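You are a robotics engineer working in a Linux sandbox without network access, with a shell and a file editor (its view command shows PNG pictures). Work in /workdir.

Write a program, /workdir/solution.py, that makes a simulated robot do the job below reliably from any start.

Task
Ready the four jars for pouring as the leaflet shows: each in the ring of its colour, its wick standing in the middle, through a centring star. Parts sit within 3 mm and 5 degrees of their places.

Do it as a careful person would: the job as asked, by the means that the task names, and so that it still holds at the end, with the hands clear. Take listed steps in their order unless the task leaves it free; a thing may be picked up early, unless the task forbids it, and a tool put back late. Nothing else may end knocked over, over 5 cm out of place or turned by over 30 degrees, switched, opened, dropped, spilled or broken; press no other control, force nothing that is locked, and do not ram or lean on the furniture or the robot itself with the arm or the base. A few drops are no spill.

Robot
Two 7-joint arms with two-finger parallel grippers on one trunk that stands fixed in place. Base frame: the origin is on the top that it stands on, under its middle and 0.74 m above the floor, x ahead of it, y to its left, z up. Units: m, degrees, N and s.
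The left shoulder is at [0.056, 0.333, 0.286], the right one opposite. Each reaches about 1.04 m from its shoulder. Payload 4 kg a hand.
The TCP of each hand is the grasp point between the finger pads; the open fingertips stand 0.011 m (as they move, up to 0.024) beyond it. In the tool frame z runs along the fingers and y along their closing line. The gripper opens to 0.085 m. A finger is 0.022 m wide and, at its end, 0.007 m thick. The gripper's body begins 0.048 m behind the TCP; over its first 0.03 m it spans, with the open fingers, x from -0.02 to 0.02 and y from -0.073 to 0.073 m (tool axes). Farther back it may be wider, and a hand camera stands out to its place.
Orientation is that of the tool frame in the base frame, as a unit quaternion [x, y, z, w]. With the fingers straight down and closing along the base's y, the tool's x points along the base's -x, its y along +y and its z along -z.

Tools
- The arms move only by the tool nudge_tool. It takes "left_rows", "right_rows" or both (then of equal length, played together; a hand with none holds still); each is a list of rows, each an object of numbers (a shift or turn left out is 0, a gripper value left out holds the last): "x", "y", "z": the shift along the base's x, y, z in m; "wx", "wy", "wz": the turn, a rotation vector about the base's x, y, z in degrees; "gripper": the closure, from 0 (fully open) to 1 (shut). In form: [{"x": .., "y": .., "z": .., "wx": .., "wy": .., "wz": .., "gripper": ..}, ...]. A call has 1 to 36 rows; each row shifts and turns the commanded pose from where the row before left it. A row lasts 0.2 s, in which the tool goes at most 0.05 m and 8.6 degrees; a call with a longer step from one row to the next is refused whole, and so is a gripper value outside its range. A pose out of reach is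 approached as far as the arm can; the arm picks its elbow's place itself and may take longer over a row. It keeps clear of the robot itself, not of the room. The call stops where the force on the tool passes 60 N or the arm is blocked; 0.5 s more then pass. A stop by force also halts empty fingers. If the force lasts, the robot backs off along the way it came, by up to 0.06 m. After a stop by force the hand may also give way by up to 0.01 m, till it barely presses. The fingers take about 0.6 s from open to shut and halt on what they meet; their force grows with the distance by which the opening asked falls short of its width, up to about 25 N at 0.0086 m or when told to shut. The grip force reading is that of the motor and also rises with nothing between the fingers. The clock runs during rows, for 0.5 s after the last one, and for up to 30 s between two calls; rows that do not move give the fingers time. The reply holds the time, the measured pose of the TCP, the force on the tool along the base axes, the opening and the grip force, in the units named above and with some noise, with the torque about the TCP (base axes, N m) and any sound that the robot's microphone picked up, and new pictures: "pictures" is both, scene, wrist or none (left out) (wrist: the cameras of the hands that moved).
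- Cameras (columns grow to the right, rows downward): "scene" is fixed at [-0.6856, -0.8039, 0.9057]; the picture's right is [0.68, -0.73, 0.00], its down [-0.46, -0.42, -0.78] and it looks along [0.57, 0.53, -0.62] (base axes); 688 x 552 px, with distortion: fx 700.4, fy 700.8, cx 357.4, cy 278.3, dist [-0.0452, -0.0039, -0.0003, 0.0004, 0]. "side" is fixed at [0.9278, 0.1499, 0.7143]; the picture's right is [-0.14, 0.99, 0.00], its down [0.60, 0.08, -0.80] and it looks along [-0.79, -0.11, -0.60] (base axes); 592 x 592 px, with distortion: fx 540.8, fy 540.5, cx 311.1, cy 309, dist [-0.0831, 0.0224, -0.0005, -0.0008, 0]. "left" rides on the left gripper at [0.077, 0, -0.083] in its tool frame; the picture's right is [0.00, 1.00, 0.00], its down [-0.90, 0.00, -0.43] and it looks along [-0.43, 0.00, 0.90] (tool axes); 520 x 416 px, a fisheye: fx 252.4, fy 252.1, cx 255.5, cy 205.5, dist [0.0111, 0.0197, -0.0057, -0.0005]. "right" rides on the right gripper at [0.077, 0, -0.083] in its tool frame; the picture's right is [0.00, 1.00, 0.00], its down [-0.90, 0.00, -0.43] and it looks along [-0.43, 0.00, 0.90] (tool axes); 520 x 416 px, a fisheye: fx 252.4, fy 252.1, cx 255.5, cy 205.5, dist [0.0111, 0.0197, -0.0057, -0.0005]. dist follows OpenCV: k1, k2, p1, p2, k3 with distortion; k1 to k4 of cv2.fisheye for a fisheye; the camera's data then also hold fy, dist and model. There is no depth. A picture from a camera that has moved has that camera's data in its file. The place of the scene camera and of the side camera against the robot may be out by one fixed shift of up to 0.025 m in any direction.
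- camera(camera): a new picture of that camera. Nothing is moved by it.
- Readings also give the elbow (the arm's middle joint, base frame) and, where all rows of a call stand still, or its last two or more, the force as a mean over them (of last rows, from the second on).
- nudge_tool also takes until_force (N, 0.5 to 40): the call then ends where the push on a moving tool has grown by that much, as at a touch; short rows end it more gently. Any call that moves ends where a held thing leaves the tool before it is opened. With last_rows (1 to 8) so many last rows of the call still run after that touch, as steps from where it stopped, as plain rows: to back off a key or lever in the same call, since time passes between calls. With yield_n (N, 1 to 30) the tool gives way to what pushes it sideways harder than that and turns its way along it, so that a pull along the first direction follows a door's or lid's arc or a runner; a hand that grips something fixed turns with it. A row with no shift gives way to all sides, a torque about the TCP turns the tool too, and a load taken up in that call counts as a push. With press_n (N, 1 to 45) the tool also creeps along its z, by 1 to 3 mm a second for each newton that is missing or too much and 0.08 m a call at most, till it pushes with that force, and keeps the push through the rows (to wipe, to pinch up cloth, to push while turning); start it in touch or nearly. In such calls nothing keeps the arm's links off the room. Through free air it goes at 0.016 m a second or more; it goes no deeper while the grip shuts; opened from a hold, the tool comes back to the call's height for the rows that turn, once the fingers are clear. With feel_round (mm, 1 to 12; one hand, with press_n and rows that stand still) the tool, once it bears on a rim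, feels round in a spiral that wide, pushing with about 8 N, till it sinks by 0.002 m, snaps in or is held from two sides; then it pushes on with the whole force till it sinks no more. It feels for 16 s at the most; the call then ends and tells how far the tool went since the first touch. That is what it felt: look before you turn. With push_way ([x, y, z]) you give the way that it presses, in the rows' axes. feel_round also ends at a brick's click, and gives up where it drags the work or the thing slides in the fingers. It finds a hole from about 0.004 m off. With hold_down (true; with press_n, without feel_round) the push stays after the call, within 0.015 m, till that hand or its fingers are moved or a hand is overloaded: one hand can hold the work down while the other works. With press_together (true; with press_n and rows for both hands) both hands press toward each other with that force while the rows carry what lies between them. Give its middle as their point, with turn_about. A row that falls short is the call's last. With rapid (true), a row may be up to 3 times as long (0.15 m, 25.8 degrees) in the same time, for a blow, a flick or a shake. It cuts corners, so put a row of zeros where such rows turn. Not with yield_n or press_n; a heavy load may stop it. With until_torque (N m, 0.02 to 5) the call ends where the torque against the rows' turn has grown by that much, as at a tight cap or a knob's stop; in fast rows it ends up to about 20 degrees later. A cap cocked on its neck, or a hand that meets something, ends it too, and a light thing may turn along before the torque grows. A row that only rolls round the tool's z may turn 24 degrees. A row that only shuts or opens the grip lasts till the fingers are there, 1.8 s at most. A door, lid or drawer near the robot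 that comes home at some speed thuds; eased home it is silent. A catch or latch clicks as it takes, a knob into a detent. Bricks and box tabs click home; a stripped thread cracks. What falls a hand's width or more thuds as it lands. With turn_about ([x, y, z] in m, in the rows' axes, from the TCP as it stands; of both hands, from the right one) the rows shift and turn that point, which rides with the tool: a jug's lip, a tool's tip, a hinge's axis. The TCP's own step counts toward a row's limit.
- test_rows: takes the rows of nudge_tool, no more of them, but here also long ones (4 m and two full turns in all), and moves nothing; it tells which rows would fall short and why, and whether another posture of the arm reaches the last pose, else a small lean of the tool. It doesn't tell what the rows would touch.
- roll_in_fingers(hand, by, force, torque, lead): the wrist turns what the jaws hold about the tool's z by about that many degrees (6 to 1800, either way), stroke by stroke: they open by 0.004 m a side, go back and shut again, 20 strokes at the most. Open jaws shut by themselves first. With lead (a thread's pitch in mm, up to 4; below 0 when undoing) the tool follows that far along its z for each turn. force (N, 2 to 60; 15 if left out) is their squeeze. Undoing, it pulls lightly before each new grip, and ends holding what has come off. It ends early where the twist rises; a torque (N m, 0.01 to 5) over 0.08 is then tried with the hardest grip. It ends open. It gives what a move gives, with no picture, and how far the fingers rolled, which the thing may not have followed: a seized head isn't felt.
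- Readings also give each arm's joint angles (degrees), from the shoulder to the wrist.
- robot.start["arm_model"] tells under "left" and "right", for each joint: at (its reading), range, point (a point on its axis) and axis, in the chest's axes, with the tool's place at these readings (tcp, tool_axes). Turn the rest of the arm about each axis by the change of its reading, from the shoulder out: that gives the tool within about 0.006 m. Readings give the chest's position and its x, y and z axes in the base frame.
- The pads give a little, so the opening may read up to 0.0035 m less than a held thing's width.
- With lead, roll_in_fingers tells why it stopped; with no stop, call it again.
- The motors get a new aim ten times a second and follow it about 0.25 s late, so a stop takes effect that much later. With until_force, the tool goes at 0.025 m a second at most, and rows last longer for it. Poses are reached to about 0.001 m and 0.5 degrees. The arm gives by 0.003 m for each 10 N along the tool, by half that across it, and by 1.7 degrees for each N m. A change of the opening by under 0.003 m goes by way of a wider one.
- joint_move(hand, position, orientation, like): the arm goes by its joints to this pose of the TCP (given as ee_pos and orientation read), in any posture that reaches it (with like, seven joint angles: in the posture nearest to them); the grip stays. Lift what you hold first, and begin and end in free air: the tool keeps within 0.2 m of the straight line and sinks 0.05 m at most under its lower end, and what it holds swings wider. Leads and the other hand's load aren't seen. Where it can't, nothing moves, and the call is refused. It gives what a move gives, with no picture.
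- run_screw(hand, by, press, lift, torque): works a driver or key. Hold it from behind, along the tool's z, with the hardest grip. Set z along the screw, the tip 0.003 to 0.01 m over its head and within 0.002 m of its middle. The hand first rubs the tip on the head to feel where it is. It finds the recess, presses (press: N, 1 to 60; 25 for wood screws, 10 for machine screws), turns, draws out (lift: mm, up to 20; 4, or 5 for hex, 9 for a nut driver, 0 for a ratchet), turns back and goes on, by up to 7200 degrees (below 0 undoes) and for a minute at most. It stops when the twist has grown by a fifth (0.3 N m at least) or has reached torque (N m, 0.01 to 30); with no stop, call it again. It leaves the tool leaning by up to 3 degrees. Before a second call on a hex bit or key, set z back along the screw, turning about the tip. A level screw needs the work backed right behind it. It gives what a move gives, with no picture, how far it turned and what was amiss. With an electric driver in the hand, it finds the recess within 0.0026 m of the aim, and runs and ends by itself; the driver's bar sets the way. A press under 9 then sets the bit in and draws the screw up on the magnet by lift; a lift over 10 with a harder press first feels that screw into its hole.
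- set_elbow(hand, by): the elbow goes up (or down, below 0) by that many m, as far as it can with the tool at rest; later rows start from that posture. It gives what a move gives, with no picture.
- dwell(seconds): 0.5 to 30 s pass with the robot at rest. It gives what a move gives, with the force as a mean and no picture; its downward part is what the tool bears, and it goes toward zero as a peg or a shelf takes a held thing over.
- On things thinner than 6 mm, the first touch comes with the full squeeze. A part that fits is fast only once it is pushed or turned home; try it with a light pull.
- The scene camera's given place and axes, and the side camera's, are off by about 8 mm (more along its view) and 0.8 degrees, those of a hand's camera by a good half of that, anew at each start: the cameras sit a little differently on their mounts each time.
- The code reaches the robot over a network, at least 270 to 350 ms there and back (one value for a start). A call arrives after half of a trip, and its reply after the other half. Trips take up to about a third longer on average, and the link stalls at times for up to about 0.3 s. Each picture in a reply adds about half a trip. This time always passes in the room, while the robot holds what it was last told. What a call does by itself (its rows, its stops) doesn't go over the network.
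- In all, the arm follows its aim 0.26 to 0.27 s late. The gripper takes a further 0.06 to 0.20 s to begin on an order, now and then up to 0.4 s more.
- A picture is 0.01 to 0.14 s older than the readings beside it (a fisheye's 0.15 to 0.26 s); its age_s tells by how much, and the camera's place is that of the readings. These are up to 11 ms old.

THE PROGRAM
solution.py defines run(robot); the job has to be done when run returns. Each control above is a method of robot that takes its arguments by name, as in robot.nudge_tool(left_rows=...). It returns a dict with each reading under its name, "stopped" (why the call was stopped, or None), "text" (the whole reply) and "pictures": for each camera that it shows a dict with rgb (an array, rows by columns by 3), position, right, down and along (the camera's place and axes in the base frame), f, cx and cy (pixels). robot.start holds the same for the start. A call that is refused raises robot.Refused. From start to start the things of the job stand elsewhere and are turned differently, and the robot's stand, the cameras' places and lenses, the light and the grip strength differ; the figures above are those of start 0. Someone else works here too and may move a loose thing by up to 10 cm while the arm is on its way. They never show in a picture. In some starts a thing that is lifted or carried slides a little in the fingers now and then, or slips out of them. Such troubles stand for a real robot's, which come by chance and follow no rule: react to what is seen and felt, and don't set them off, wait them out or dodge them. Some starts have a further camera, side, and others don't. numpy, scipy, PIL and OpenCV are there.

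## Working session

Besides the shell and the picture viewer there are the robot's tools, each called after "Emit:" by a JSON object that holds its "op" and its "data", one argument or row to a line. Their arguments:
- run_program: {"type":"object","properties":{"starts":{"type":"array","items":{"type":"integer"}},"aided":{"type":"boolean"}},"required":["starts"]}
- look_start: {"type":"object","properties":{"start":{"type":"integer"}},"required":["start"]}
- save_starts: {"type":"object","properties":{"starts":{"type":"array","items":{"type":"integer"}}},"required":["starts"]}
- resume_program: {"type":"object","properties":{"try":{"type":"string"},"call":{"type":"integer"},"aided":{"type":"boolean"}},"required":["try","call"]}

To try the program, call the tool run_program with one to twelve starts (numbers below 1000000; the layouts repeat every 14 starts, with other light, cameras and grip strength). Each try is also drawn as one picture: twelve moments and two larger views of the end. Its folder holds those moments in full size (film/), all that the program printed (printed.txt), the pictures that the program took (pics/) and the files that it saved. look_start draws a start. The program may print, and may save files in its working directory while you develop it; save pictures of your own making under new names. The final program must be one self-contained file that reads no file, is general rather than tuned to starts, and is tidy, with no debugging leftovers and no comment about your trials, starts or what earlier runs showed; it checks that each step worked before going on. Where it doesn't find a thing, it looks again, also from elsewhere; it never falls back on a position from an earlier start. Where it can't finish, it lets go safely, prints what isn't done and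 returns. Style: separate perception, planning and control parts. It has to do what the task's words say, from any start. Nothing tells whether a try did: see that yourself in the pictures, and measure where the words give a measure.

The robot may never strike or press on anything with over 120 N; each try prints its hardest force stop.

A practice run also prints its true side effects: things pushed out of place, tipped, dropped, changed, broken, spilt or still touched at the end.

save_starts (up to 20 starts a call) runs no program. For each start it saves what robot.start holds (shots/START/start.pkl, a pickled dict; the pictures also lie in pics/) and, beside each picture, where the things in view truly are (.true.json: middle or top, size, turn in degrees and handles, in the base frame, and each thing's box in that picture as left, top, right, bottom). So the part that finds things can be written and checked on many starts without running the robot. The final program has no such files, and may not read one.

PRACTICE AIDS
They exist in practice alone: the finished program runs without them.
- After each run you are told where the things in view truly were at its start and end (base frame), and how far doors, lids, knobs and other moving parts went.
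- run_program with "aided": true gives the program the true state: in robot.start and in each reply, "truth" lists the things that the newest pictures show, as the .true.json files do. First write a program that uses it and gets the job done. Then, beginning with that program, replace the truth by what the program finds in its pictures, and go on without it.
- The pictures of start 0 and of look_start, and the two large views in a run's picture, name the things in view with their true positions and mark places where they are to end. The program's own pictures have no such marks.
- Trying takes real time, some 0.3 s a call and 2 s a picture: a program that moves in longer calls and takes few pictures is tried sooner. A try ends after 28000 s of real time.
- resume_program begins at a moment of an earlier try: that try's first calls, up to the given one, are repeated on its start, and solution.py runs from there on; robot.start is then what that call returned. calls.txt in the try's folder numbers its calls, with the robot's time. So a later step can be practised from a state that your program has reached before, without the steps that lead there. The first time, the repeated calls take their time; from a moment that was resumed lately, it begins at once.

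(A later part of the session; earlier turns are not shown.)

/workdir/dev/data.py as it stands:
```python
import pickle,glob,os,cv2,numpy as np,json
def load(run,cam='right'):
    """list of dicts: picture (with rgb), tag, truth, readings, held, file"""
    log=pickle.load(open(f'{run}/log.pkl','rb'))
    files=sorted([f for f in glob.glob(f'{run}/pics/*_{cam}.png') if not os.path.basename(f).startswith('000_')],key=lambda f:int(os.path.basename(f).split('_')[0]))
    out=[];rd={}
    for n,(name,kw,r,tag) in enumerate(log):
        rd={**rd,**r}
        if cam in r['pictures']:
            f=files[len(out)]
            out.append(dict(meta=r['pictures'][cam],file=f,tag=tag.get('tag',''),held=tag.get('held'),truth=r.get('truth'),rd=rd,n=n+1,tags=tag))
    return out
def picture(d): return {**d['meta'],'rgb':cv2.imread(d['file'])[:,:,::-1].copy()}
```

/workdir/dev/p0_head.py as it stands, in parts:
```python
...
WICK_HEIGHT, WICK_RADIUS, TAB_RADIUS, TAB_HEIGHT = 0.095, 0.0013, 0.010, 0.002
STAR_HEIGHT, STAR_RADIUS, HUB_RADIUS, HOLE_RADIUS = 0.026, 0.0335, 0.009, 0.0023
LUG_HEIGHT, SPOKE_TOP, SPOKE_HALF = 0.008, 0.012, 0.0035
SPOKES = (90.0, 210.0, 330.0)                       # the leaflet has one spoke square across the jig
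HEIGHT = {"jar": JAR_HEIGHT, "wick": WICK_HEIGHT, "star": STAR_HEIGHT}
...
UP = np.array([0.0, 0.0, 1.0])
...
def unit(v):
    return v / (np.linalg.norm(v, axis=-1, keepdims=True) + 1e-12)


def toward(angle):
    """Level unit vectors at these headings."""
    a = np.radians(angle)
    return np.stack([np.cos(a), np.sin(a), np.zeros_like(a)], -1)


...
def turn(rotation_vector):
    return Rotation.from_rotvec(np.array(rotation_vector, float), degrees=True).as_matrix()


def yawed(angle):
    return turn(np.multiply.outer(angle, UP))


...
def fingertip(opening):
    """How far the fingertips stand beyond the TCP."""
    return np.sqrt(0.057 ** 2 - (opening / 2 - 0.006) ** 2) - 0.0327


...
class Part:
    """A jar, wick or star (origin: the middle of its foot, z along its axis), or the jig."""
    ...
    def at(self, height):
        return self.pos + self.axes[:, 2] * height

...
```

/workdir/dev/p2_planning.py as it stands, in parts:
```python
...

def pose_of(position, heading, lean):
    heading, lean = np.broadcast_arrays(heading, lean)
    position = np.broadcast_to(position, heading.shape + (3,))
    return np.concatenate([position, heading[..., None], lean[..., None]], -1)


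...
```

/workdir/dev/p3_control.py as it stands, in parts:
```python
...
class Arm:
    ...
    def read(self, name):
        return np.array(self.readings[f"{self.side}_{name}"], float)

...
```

```bash
cd /workdir
cat > dev/p1_perception.py <<'E'
# ======================================================================================
# Perception
# ======================================================================================

MAP_STEP = 0.001                    # of the pictures that are redrawn as seen from above


def edge_field(image):
    """Thin colour edges as (cos, sin) of twice their normal's angle, about 1 long wherever an edge is distinct."""
    gx, gy = (cv2.Scharr(image, cv2.CV_32F, *order, scale=1 / 32) for order in ((1, 0), (0, 1)))
    a, b = (gx * gx - gy * gy).sum(2), 2 * (gx * gy).sum(2)
    power = np.hypot(a, b)
    angle = np.arctan2(b, a) / 2
    rows, columns = np.indices(power.shape, np.float32)
    crest = np.ones(power.shape, bool)
    for side in (-1, 1):
        crest &= power >= cv2.remap(power, columns + side * np.cos(angle), rows + side * np.sin(angle), cv2.INTER_LINEAR)
    return np.dstack([a, b]) * (crest / (power + 0.018 ** 2))[..., None]


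def spread(edges, blur):
    soft = cv2.GaussianBlur(edges, (0, 0), blur) * np.float32(2.5 * blur)
    return soft / np.maximum(1, np.linalg.norm(soft, axis=2, keepdims=True)) ** 0.7


def pick_pixels(image, pixels):
    flat = np.asarray(pixels, np.float32).reshape(-1, pixels.shape[-2], 2)
    return cv2.remap(image, flat, None, cv2.INTER_LINEAR).reshape(pixels.shape[:-1] + image.shape[2:])


class View:
    """A picture with its camera. For a hand camera, `tool` is the TCP's place, its axes and the opening."""

    def __init__(self, picture, mount=None, tool=None):
        self.picture, self.tool = picture, tool
        self.rgb = np.ascontiguousarray(picture["rgb"][..., :3], np.uint8)
        self.eye = np.array(picture["position"], float)
        self.axes = np.array([picture["right"], picture["down"], picture["along"]], float).T
        self._fields = {}
        if tool:
            self.remount(mount)
        red, green, blue = np.moveaxis(np.log(self.rgb + np.float32(25)), 2, 0)
        self.shades = np.dstack([(red + green + blue) / 3, red - green, (red + green) / 2 - blue])
        self.visible = self._unhidden()

    def remount(self, mount):
        """Corrects the stated camera pose by a shift and a turn in the tool frame."""
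        picture, tool = self.picture, self.tool[1]
        self.eye = picture["position"] + tool @ mount[:3]
        self.axes = turn(tool @ mount[3:]) @ np.array([picture["right"], picture["down"], picture["along"]]).T

    def _unhidden(self):
        mask = np.pad(np.ones(np.subtract(self.rgb.shape[:2], 6), np.float32), 3)
        if self.tool:
            origin, axes, opening = self.tool
            rows, columns = np.indices(mask.shape)
            mask[np.hypot(columns - self.picture["cx"], rows - self.picture["cy"]) > 1.06 * self.picture["f"]] = 0
            half, tip = opening / 2, fingertip(opening)
            sections = [(0.012, half, half + 0.012, tip + 0.001), (0.012, half, half + 0.017, tip - 0.034),
                        (0.02, half, half + 0.032, tip - 0.038), (0.022, 0.004, half + 0.06, -0.06),
                        (0.04, 0, 0.09, -0.064), (0.04, 0, 0.09, -0.08)]
            for side in (-1, 1):
                for pair in zip(sections, sections[1:]):
                    corners = [(x, side * y, z) for wide, *ys, z in pair for x in (-wide, wide) for y in ys]
                    pixels = self.project(origin + np.array(corners) @ axes.T).round().astype(np.int32)
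                    cv2.fillConvexPoly(mask, cv2.convexHull(pixels), 0)
        return mask

    def project(self, points):
        picture, k = self.picture, np.float32(self.picture["dist"])
        x, y, z = np.moveaxis(np.float32(points - self.eye) @ np.float32(self.axes), -1, 0)
        if picture["model"] == "fisheye":
            radius = np.sqrt(x * x + y * y + 1e-12)
            angle = np.arctan2(radius, z)
            s = angle * angle
            scale = angle * (1 + s * (k[0] + s * (k[1] + s * (k[2] + s * k[3])))) / radius
            scale = np.where(angle < 1.6, scale, 3 / radius)
        else:
            z = np.maximum(z, 0.01)
            s = np.minimum((x * x + y * y) / (z * z), 1.2)
            scale = (1 + s * (k[0] + s * (k[1] + s * k[4]))) / z
        return np.stack([x * scale * picture["f"] + picture["cx"], y * scale * picture["fy"] + picture["cy"]], -1)

    def sees(self, points):
        return pick_pixels(self.visible, self.project(np.atleast_2d(points))) > 0.5

    def edges(self, blur):
        """The edge field at twice the picture's resolution, spread by `blur` pixels, with the visible area."""
        if not self._fields:
            large = cv2.GaussianBlur(cv2.resize(self.shades, None, fx=2, fy=2, interpolation=cv2.INTER_CUBIC), (0, 0), 1.1)
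            self._fields[0] = edge_field(2 * large)
        if blur not in self._fields:
            visible = cv2.resize(self.visible, None, fx=2, fy=2)[..., None]
            self._fields[blur] = np.dstack([spread(self._fields[0] * visible, 2 * blur) * visible, visible])
        return self._fields[blur]

    def from_above(self, image, centre, reach, step=MAP_STEP):
        """The image redrawn on the level plane through `centre` (rows along y), and where that is visible."""
        ticks = np.arange(-round(reach / step), round(reach / step) + 1) * step
        x, y = np.meshgrid(ticks, ticks)
        pixels = self.project(centre + np.dstack([x, y, 0 * x]))
        return (cv2.remap(image, pixels, None, cv2.INTER_CUBIC, borderMode=cv2.BORDER_REPLICATE),
                pick_pixels(self.visible, pixels))


# An outline is an array of rows [point, tangent, bulge]. The edge is seen `bulge` to the side of the
# point, square to the tangent and the line of sight, which gives the silhouette of round things.

def circle(radius, height, count, x=0.0):
    angles = np.arange(count) * 360 / count
    return np.column_stack([toward(angles) * radius + [x, 0, height], toward(angles + 90), np.zeros(count)])


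def line(start, end, count, bulge=0.0):
    points = np.linspace(start, end, count)
    return np.column_stack([points, np.tile(unit(np.subtract(end, start)), (count, 1)), np.full(count, bulge)])


def flanks(radius, low, high, count):
    return np.vstack([line(UP * low, UP * high, count, side * radius) for side in (-1, 1)])


def spokes(height):
    lines = []
    for out, side in ((toward(a), toward(a + 90) * SPOKE_HALF) for a in SPOKES):
        root, end = out * 0.014 + UP * height, out * STAR_RADIUS + UP * height
        lines += [line(root + s, end - out * 0.001 + s, 7) for s in (side, -side)]
        lines.append(line(end - 0.6 * side, end + 0.6 * side, 3))
    return np.vstack(lines)


OUTLINES = {
    "jar": np.vstack([circle(JAR_RADIUS, JAR_HEIGHT, 40), circle(JAR_BORE, JAR_HEIGHT, 40),
                      flanks(JAR_RADIUS, 0.015, JAR_HEIGHT - 0.004, 12)]),
    "wick": np.vstack([circle(TAB_RADIUS, TAB_HEIGHT / 2, 28), flanks(WICK_RADIUS, 0.012, WICK_HEIGHT - 0.002, 20)]),
    "star": np.vstack([spokes(SPOKE_TOP), circle(HUB_RADIUS, STAR_HEIGHT - 0.0005, 20),
                       circle(HOLE_RADIUS, STAR_HEIGHT, 10)]),
    "jig": np.vstack([circle(radius, RING_TOP, 28, (i - 1.5) * RING_PITCH)
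                      for i in range(4) for radius in (RING_INNER, RING_OUTER)]),
}


def traced(view, outline, positions, axes):
    """An outline's pixels, and its directions there, for many poses."""
    points = positions[:, None] + outline[:, :3] @ np.swapaxes(axes, 1, 2)
    tangents = outline[:, 3:6] @ np.swapaxes(axes, 1, 2)
    if outline[:, 6].any():
        points = points + outline[:, 6:] * unit(np.cross(tangents, points - view.eye))
    pixels = view.project(points)
    return pixels, view.project(points + 0.001 * tangents) - pixels


def agreement(views, outline, positions, axes, blur):
    """How well the views' edges follow an outline at each pose: about 0 by chance and 1 at best."""
    total, seen = 0, 0
    for view in views:
        pixels, ways = traced(view, outline, positions, axes)
        a, b, visible = np.moveaxis(pick_pixels(view.edges(blur), 2 * pixels + 0.5), -1, 0)
        u, v = np.moveaxis(ways, -1, 0)
        total -= ((a * (u * u - v * v) + b * 2 * u * v) / (u * u + v * v + 1e-6)).sum(1)
        seen += visible.sum(1)
    return total / np.maximum(seen, 0.7 * len(outline) * len(views))


def freedoms(shift, lift=0.0, tilt=0.0, spin=0.0):
    """The ways in which a fit may move a part: rows of [shift, turn], each of its likely size."""
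    sizes = np.array([shift, shift, lift, tilt, tilt, spin])
    return np.diag(sizes)[sizes > 0]


def fit(views, part, ways, pivot=None, blurs=(2.0, 2.0, 2.0, 0.8, 0.8, 0.8, 0.8), outline=None):
    """Moves a part along the given freedoms, turning about a point on its axis, till it best fits the views."""
    outline = OUTLINES[part.kind] if outline is None else outline
    pivot = outline[:, 2].mean() if pivot is None else pivot
    random = np.random.default_rng(0)

    def placed(amounts):
        moves = amounts @ ways
        axes = turn(moves[:, 3:]) @ part.axes
        return part.at(pivot) + moves[:, :3] - axes[:, :, 2] * pivot, axes

    count = 25 * len(ways) ** 2 // 2 + 20
    best, scatter = np.zeros(len(ways)), np.eye(len(ways))
    for number, blur in enumerate(blurs):
        amounts = np.vstack([best, random.multivariate_normal(best, scatter, count * (1 if number else 3))])
        amounts = amounts[np.abs(amounts).max(1) <= 3]
        elite = amounts[np.argsort(-agreement(views, outline, *placed(amounts), blur))[:count // 8]]
        weights = np.arange(len(elite), 0, -1.0) ** 2
        best = np.average(elite, axis=0, weights=weights) if blur < 1 else elite[0]
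        scatter = np.atleast_2d(np.cov(elite.T, aweights=weights)) + 0.06 * scatter
    positions, axes = placed(best[None])
    score = agreement(views, outline, positions, axes, blurs[-1])[0]
    return replace(part, pos=positions[0], axes=axes[0], score=float(score))


E
cat > dev/ev.py <<'E'
import sys,glob,pickle,time,os; sys.path.insert(0,'/workdir/dev')
from data import *
exec(open('/workdir/dev/p0_head.py').read()+open('/workdir/dev/p1_perception.py').read())
np.set_printoptions(suppress=True,linewidth=200,precision=2)
KIND={'class jar':'jar','tabbed wick':'wick','centring star':'star','pouring jig':'jig'}
def tparts(truth):
    out=[]
    for t in truth:
        k=KIND.get(t['name'])
        if not k: continue
        p=np.array([*t['centre'][:2],t['foot_top_z'][0]])
        if k=='star': p-=toward(t['yaw']+90.)*.0066
        q=Part(k,p,yawed(t['yaw'])); q.ttilt=t['tilt']; out.append(q)
    return out
def view(d,mount=np.zeros(6)):
    r=d['rd']; return View(picture(d),mount,(np.array(r['right_ee_pos']),Rotation.from_quat(r['right_orientation']).as_matrix(),r['right_grip_width']))
RUNS=sorted(glob.glob('/workdir/runs/00[67]_*'))
MOUNT=pickle.load(open('/workdir/tmp/mounts.pkl','rb')) if os.path.exists('/workdir/tmp/mounts.pkl') else {}
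def draw(v,parts,centre=None,half=60,s=4,col=(0,255,0)):
    im=cv2.resize(v.rgb[:,:,::-1],None,fx=s,fy=s,interpolation=cv2.INTER_CUBIC)
    for p in parts:
        px=traced(v,OUTLINES[p.kind],p.pos[None],p.axes[None])[0][0]
        for u in px: cv2.circle(im,tuple(((u+.5)*s-.5).round().astype(int).tolist()),1,col,-1)
    if centre is None: return im
    u,w=((v.project(centre[None])[0])*s).astype(int); H=half*s
    im=cv2.copyMakeBorder(im,H,H,H,H,0); u=np.clip(u,0,im.shape[1]-2*H); w=np.clip(w,0,im.shape[0]-2*H)
    return im[w:w+2*H,u:u+2*H]
def sheet(ims,cols,f='/workdir/tmp/c1.png'):
    ims=list(ims)
    while len(ims)%cols: ims.append(ims[0]*0)
    cv2.imwrite(f,np.vstack([np.hstack(ims[i:i+cols]) for i in range(0,len(ims),cols)]))
E
cat > tmp/t1.py <<'E'
exec(open('/workdir/dev/ev.py').read())
M={}
for run in RUNS:
    D=load(run); obs=[]; t=time.time()
    for d in D:
        if d['tag'] not in('survey','hover star','hover wick','hover jar'): continue
        v=view(d)
        for p in tparts(d['truth']):
            if p.kind in('star','jar') and p.pos[2]<.01 and p.ttilt==0 and v.sees(p.pos+OUTLINES[p.kind][:,:3]@p.axes.T).all() and np.linalg.norm(p.pos-v.eye)<.36:
                q=fit([v],p,freedoms(.004,spin=2*(p.kind=='star')))
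                if q.score>.45: obs.append((v,p.at(HEIGHT[p.kind]-.007*(p.kind=='star')),v.project(q.at(HEIGHT[p.kind]-.007*(p.kind=='star'))),q.score))
        v._fields={}
    def res(m):
        o=[]
        for v,P,uv,_ in obs: v.remount(m*[.001,.001,.001,1,1,1]); o+=list(v.project(P)-uv)
        return o
    r=least_squares(res,np.full(6,.5),loss='soft_l1',f_scale=.5,diff_step=.02,x_scale=1); M[run]=r.x*[.001,.001,.001,1,1,1]
    print(run[-7:],len(obs),r.x,np.median(abs(r.fun)).round(2),np.mean([o[3] for o in obs]).round(2),round(time.time()-t,1))
pickle.dump(M,open('/workdir/tmp/mounts.pkl','wb'))
E
python3 tmp/t1.py
```

```text
_start0 42 [ 2.06 -0.61 -2.09  0.16  0.18  0.16] 0.54 0.71 3.7
_start7 42 [-4.85  1.96 -4.9  -0.43  0.42 -0.36] 0.61 0.64 3.4
start15 46 [-1.46 -2.64  1.22 -0.28  0.02  0.37] 0.69 0.63 3.3
start16 45 [ 0.45  3.71 -6.31 -0.31  0.1  -0.27] 0.58 0.61 3.3
start17 41 [ 4.91  1.68  1.66  0.09  0.01 -0.32] 0.51 0.65 3.2
start18 43 [-3.9   4.26  0.62  0.08 -0.17  0.27] 0.63 0.69 3.5
start19 32 [ 4.47  5.14 -9.5   1.22  0.1  -0.04] 0.44 0.55 3.1
start22 41 [-0.25  2.65  0.5  -0.2  -0.13 -0.01] 0.41 0.72 3.0
start23 41 [-1.94 -0.71 -6.06  0.08  0.09 -0.1 ] 0.55 0.63 3.1
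start24 43 [ 2.66 -5.   -2.23 -0.33  0.03 -0.66] 0.67 0.7 3.3
start25 43 [-1.13  0.95  1.94 -0.08 -0.28 -0.4 ] 0.5 0.67 3.3
start26 41 [-4.69 -2.75  3.6  -0.36  0.07  0.45] 0.56 0.68 3.4
start27 43 [-0.7   1.72 -4.61  0.39  0.28 -0.08] 0.66 0.64 3.3
_start6 42 [ 0.24  2.25  2.64 -0.32 -0.37  0.6 ] 0.56 0.73 3.2
```

```bash
cd /workdir && cat dev/build.sh && cat dev/p0_head.py && cat dev/p1_perception.py
```

```text
cd /workdir/dev; cat p0_head.py p1_perception.py p2_planning.py p3_control.py p4_job.py "$@" > ../solution.py
"""Readies four candle jars for pouring: jars into their rings, wicks into the jars, stars over the wicks.

Perception fits models of the parts to the pictures, planning chooses grasps and clear routes,
control drives one arm, and the job ties them together and checks every step.
Lengths are in metres, angles in degrees, and places in the base frame unless a name says otherwise.
"""
from dataclasses import dataclass, field, replace

import cv2
import numpy as np
from scipy.optimize import least_squares, linear_sum_assignment
from scipy.sparse.csgraph import dijkstra
from scipy.spatial.transform import Rotation

# ======================================================================================
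# Dimensions and geometry
# ======================================================================================

COLOURS = ("red", "orange", "green", "blue")        # along the jig's x, as on the leaflet
RING_PITCH, RING_INNER, RING_OUTER = 0.082, 0.0285, 0.036
PLATE_TOP, RING_TOP = 0.014, 0.027
BOARD_SIZE, BOARD_TOP = (0.24, 0.28), 0.009
JAR_RADIUS, JAR_BORE, JAR_HEIGHT, JAR_FLOOR = 0.027, 0.0243, 0.062, 0.007
WICK_HEIGHT, WICK_RADIUS, TAB_RADIUS, TAB_HEIGHT = 0.095, 0.0013, 0.010, 0.002
STAR_HEIGHT, STAR_RADIUS, HUB_RADIUS, HOLE_RADIUS = 0.026, 0.0335, 0.009, 0.0023
LUG_HEIGHT, SPOKE_TOP, SPOKE_HALF = 0.008, 0.012, 0.0035
SPOKES = (90.0, 210.0, 330.0)                       # the leaflet has one spoke square across the jig
HEIGHT = {"jar": JAR_HEIGHT, "wick": WICK_HEIGHT, "star": STAR_HEIGHT}
GRIP_WIDTH = {"jar": 2 * JAR_RADIUS, "wick": 2 * WICK_RADIUS, "star": 2 * HUB_RADIUS}

FULL_OPENING, FINGER_HALF = 0.085, 0.011
UPPER_ARM, FOREARM, HAND_LENGTH = 0.421, 0.314, 0.3095
CAMERA_IN_TOOL = np.array([0.077, 0.0, -0.083])
UP = np.array([0.0, 0.0, 1.0])


def wrap(angle, period=360.0):
    return (angle + period / 2) % period - period / 2


def unit(v):
    return v / (np.linalg.norm(v, axis=-1, keepdims=True) + 1e-12)


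def toward(angle):
    """Level unit vectors at these headings."""
    a = np.radians(angle)
    return np.stack([np.cos(a), np.sin(a), np.zeros_like(a)], -1)


def bearing(v):
    return np.degrees(np.arctan2(v[..., 1], v[..., 0]))


def level_distance(a, b):
    return np.linalg.norm((a - b)[..., :2], axis=-1)


def turn(rotation_vector):
    return Rotation.from_rotvec(np.array(rotation_vector, float), degrees=True).as_matrix()


def yawed(angle):
    return turn(np.multiply.outer(angle, UP))


def turn_between(start, end):
    return Rotation.from_matrix(end @ start.T).as_rotvec(degrees=True)


def tool_axes(heading, lean):
    """Tool axes (columns) with the camera's side toward `heading` and the fingers leaning that way by `lean`."""
    heading, lean = np.broadcast_arrays(heading, lean)
    out, t = toward(heading), np.radians(lean)[..., None]
    x, z = out * np.cos(t) + UP * np.sin(t), out * np.sin(t) - UP * np.cos(t)
    return np.stack([x, np.cross(z, x), z], -1)


def fingertip(opening):
    """How far the fingertips stand beyond the TCP."""
    return np.sqrt(0.057 ** 2 - (opening / 2 - 0.006) ** 2) - 0.0327


def segment_distance(points, a, b):
    along = np.clip((points - a) @ (b - a) / ((b - a) @ (b - a) + 1e-12), 0, 1)
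    return np.linalg.norm(points - a - along[..., None] * (b - a), axis=-1)


@dataclass(eq=False)
class Part:
    """A jar, wick or star (origin: the middle of its foot, z along its axis), or the jig."""
    kind: str
    pos: np.ndarray
    axes: np.ndarray = field(default_factory=lambda: np.eye(3))
    colour: str = ""
    score: float = 0.0

    @property
    def yaw(self):
        return float(bearing(self.axes[:, 0]))

    @property
    def tilt(self):
        return float(np.degrees(np.arccos(np.clip(self.axes[2, 2], -1, 1))))

    def at(self, height):
        return self.pos + self.axes[:, 2] * height

    def seen_from(self, origin, axes):
        return replace(self, pos=(self.pos - origin) @ axes, axes=axes.T @ self.axes)

    def carried_by(self, origin, axes):
        return replace(self, pos=origin + axes @ self.pos, axes=axes @ self.axes)


def ring_centre(jig, colour):
    """The middle of a ring, on the jig's plate."""
    return jig.at(PLATE_TOP) + jig.axes[:, 0] * RING_PITCH * (COLOURS.index(colour) - 1.5)


class Setback(Exception):
    """A step did not work out."""


# ======================================================================================
# Perception
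# ======================================================================================

MAP_STEP = 0.001                    # of the pictures that are redrawn as seen from above


def edge_field(image):
    """Thin colour edges as (cos, sin) of twice their normal's angle, about 1 long wherever an edge is distinct."""
    gx, gy = (cv2.Scharr(image, cv2.CV_32F, *order, scale=1 / 32) for order in ((1, 0), (0, 1)))
    a, b = (gx * gx - gy * gy).sum(2), 2 * (gx * gy).sum(2)
    power = np.hypot(a, b)
    angle = np.arctan2(b, a) / 2
    rows, columns = np.indices(power.shape, np.float32)
    crest = np.ones(power.shape, bool)
    for side in (-1, 1):
        crest &= power >= cv2.remap(power, columns + side * np.cos(angle), rows + side * np.sin(angle), cv2.INTER_LINEAR)
    return np.dstack([a, b]) * (crest / (power + 0.018 ** 2))[..., None]


def spread(edges, blur):
    soft = cv2.GaussianBlur(edges, (0, 0), blur) * np.float32(2.5 * blur)
    return soft / np.maximum(1, np.linalg.norm(soft, axis=2, keepdims=True)) ** 0.7


def pick_pixels(image, pixels):
    flat = np.asarray(pixels, np.float32).reshape(-1, pixels.shape[-2], 2)
    return cv2.remap(image, flat, None, cv2.INTER_LINEAR).reshape(pixels.shape[:-1] + image.shape[2:])


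class View:
    """A picture with its camera. For a hand camera, `tool` is the TCP's place, its axes and the opening."""

    def __init__(self, picture, mount=None, tool=None):
        self.picture, self.tool = picture, tool
        self.rgb = np.ascontiguousarray(picture["rgb"][..., :3], np.uint8)
        self.eye = np.array(picture["position"], float)
        self.axes = np.array([picture["right"], picture["down"], picture["along"]], float).T
        self._fields = {}
        if tool:
            self.remount(mount)
        red, green, blue = np.moveaxis(np.log(self.rgb + np.float32(25)), 2, 0)
        self.shades = np.dstack([(red + green + blue) / 3, red - green, (red + green) / 2 - blue])
        self.visible = self._unhidden()

    def remount(self, mount):
        """Corrects the stated camera pose by a shift and a turn in the tool frame."""
        picture, tool = self.picture, self.tool[1]
        self.eye = picture["position"] + tool @ mount[:3]
        self.axes = turn(tool @ mount[3:]) @ np.array([picture["right"], picture["down"], picture["along"]]).T

    def _unhidden(self):
        mask = np.pad(np.ones(np.subtract(self.rgb.shape[:2], 6), np.float32), 3)
        if self.tool:
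            origin, axes, opening = self.tool
            rows, columns = np.indices(mask.shape)
            mask[np.hypot(columns - self.picture["cx"], rows - self.picture["cy"]) > 1.06 * self.picture["f"]] = 0
            half, tip = opening / 2, fingertip(opening)
            sections = [(0.012, half, half + 0.012, tip + 0.001), (0.012, half, half + 0.017, tip - 0.034),
                        (0.02, half, half + 0.032, tip - 0.038), (0.022, 0.004, half + 0.06, -0.06),
                        (0.04, 0, 0.09, -0.064), (0.04, 0, 0.09, -0.08)]
            for side in (-1, 1):
                for pair in zip(sections, sections[1:]):
                    corners = [(x, side * y, z) for wide, *ys, z in pair for x in (-wide, wide) for y in ys]
                    pixels = self.project(origin + np.array(corners) @ axes.T).round().astype(np.int32)
                    cv2.fillConvexPoly(mask, cv2.convexHull(pixels), 0)
        return mask

    def project(self, points):
        picture, k = self.picture, np.float32(self.picture["dist"])
        x, y, z = np.moveaxis(np.float32(points - self.eye) @ np.float32(self.axes), -1, 0)
        if picture["model"] == "fisheye":
            radius = np.sqrt(x * x + y * y + 1e-12)
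            angle = np.arctan2(radius, z)
            s = angle * angle
            scale = angle * (1 + s * (k[0] + s * (k[1] + s * (k[2] + s * k[3])))) / radius
            scale = np.where(angle < 1.6, scale, 3 / radius)
        else:
            z = np.maximum(z, 0.01)
            s = np.minimum((x * x + y * y) / (z * z), 1.2)
            scale = (1 + s * (k[0] + s * (k[1] + s * k[4]))) / z
        return np.stack([x * scale * picture["f"] + picture["cx"], y * scale * picture["fy"] + picture["cy"]], -1)

    def sees(self, points):
        return pick_pixels(self.visible, self.project(np.atleast_2d(points))) > 0.5

    def edges(self, blur):
        """The edge field at twice the picture's resolution, spread by `blur` pixels, with the visible area."""
        if not self._fields:
            large = cv2.GaussianBlur(cv2.resize(self.shades, None, fx=2, fy=2, interpolation=cv2.INTER_CUBIC), (0, 0), 1.1)
            self._fields[0] = edge_field(2 * large)
        if blur not in self._fields:
            visible = cv2.resize(self.visible, None, fx=2, fy=2)[..., None]
            self._fields[blur] = np.dstack([spread(self._fields[0] * visible, 2 * blur) * visible, visible])
        return self._fields[blur]

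    def from_above(self, image, centre, reach, step=MAP_STEP):
        """The image redrawn on the level plane through `centre` (rows along y), and where that is visible."""
        ticks = np.arange(-round(reach / step), round(reach / step) + 1) * step
        x, y = np.meshgrid(ticks, ticks)
        pixels = self.project(centre + np.dstack([x, y, 0 * x]))
        return (cv2.remap(image, pixels, None, cv2.INTER_CUBIC, borderMode=cv2.BORDER_REPLICATE),
                pick_pixels(self.visible, pixels))


# An outline is an array of rows [point, tangent, bulge]. The edge is seen `bulge` to the side of the
# point, square to the tangent and the line of sight, which gives the silhouette of round things.

def circle(radius, height, count, x=0.0):
    angles = np.arange(count) * 360 / count
    return np.column_stack([toward(angles) * radius + [x, 0, height], toward(angles + 90), np.zeros(count)])


def line(start, end, count, bulge=0.0):
    points = np.linspace(start, end, count)
    return np.column_stack([points, np.tile(unit(np.subtract(end, start)), (count, 1)), np.full(count, bulge)])


def flanks(radius, low, high, count):
    return np.vstack([line(UP * low, UP * high, count, side * radius) for side in (-1, 1)])


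def spokes(height):
    lines = []
    for out, side in ((toward(a), toward(a + 90) * SPOKE_HALF) for a in SPOKES):
        root, end = out * 0.014 + UP * height, out * STAR_RADIUS + UP * height
        lines += [line(root + s, end - out * 0.001 + s, 7) for s in (side, -side)]
        lines.append(line(end - 0.6 * side, end + 0.6 * side, 3))
    return np.vstack(lines)


OUTLINES = {
    "jar": np.vstack([circle(JAR_RADIUS, JAR_HEIGHT, 40), circle(JAR_BORE, JAR_HEIGHT, 40),
                      flanks(JAR_RADIUS, 0.015, JAR_HEIGHT - 0.004, 12)]),
    "wick": np.vstack([circle(TAB_RADIUS, TAB_HEIGHT / 2, 28), flanks(WICK_RADIUS, 0.012, WICK_HEIGHT - 0.002, 20)]),
    "star": np.vstack([spokes(SPOKE_TOP), circle(HUB_RADIUS, STAR_HEIGHT - 0.0005, 20),
                       circle(HOLE_RADIUS, STAR_HEIGHT, 10)]),
    "jig": np.vstack([circle(radius, RING_TOP, 28, (i - 1.5) * RING_PITCH)
                      for i in range(4) for radius in (RING_INNER, RING_OUTER)]),
}


def traced(view, outline, positions, axes):
    """An outline's pixels, and its directions there, for many poses."""
    points = positions[:, None] + outline[:, :3] @ np.swapaxes(axes, 1, 2)
    tangents = outline[:, 3:6] @ np.swapaxes(axes, 1, 2)
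    if outline[:, 6].any():
        points = points + outline[:, 6:] * unit(np.cross(tangents, points - view.eye))
    pixels = view.project(points)
    return pixels, view.project(points + 0.001 * tangents) - pixels


def agreement(views, outline, positions, axes, blur):
    """How well the views' edges follow an outline at each pose: about 0 by chance and 1 at best."""
    total, seen = 0, 0
    for view in views:
        pixels, ways = traced(view, outline, positions, axes)
        a, b, visible = np.moveaxis(pick_pixels(view.edges(blur), 2 * pixels + 0.5), -1, 0)
        u, v = np.moveaxis(ways, -1, 0)
        total -= ((a * (u * u - v * v) + b * 2 * u * v) / (u * u + v * v + 1e-6)).sum(1)
        seen += visible.sum(1)
    return total / np.maximum(seen, 0.7 * len(outline) * len(views))


def freedoms(shift, lift=0.0, tilt=0.0, spin=0.0):
    """The ways in which a fit may move a part: rows of [shift, turn], each of its likely size."""
    sizes = np.array([shift, shift, lift, tilt, tilt, spin])
    return np.diag(sizes)[sizes > 0]


def fit(views, part, ways, pivot=None, blurs=(2.0, 2.0, 2.0, 0.8, 0.8, 0.8, 0.8), outline=None):
    """Moves a part along the given freedoms, turning about a point on its axis, till it best fits the views."""
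    outline = OUTLINES[part.kind] if outline is None else outline
    pivot = outline[:, 2].mean() if pivot is None else pivot
    random = np.random.default_rng(0)

    def placed(amounts):
        moves = amounts @ ways
        axes = turn(moves[:, 3:]) @ part.axes
        return part.at(pivot) + moves[:, :3] - axes[:, :, 2] * pivot, axes

    count = 25 * len(ways) ** 2 // 2 + 20
    best, scatter = np.zeros(len(ways)), np.eye(len(ways))
    for number, blur in enumerate(blurs):
        amounts = np.vstack([best, random.multivariate_normal(best, scatter, count * (1 if number else 3))])
        amounts = amounts[np.abs(amounts).max(1) <= 3]
        elite = amounts[np.argsort(-agreement(views, outline, *placed(amounts), blur))[:count // 8]]
        weights = np.arange(len(elite), 0, -1.0) ** 2
        best = np.average(elite, axis=0, weights=weights) if blur < 1 else elite[0]
        scatter = np.atleast_2d(np.cov(elite.T, aweights=weights)) + 0.06 * scatter
    positions, axes = placed(best[None])
    score = agreement(views, outline, positions, axes, blurs[-1])[0]
    return replace(part, pos=positions[0], axes=axes[0], score=float(score))
```

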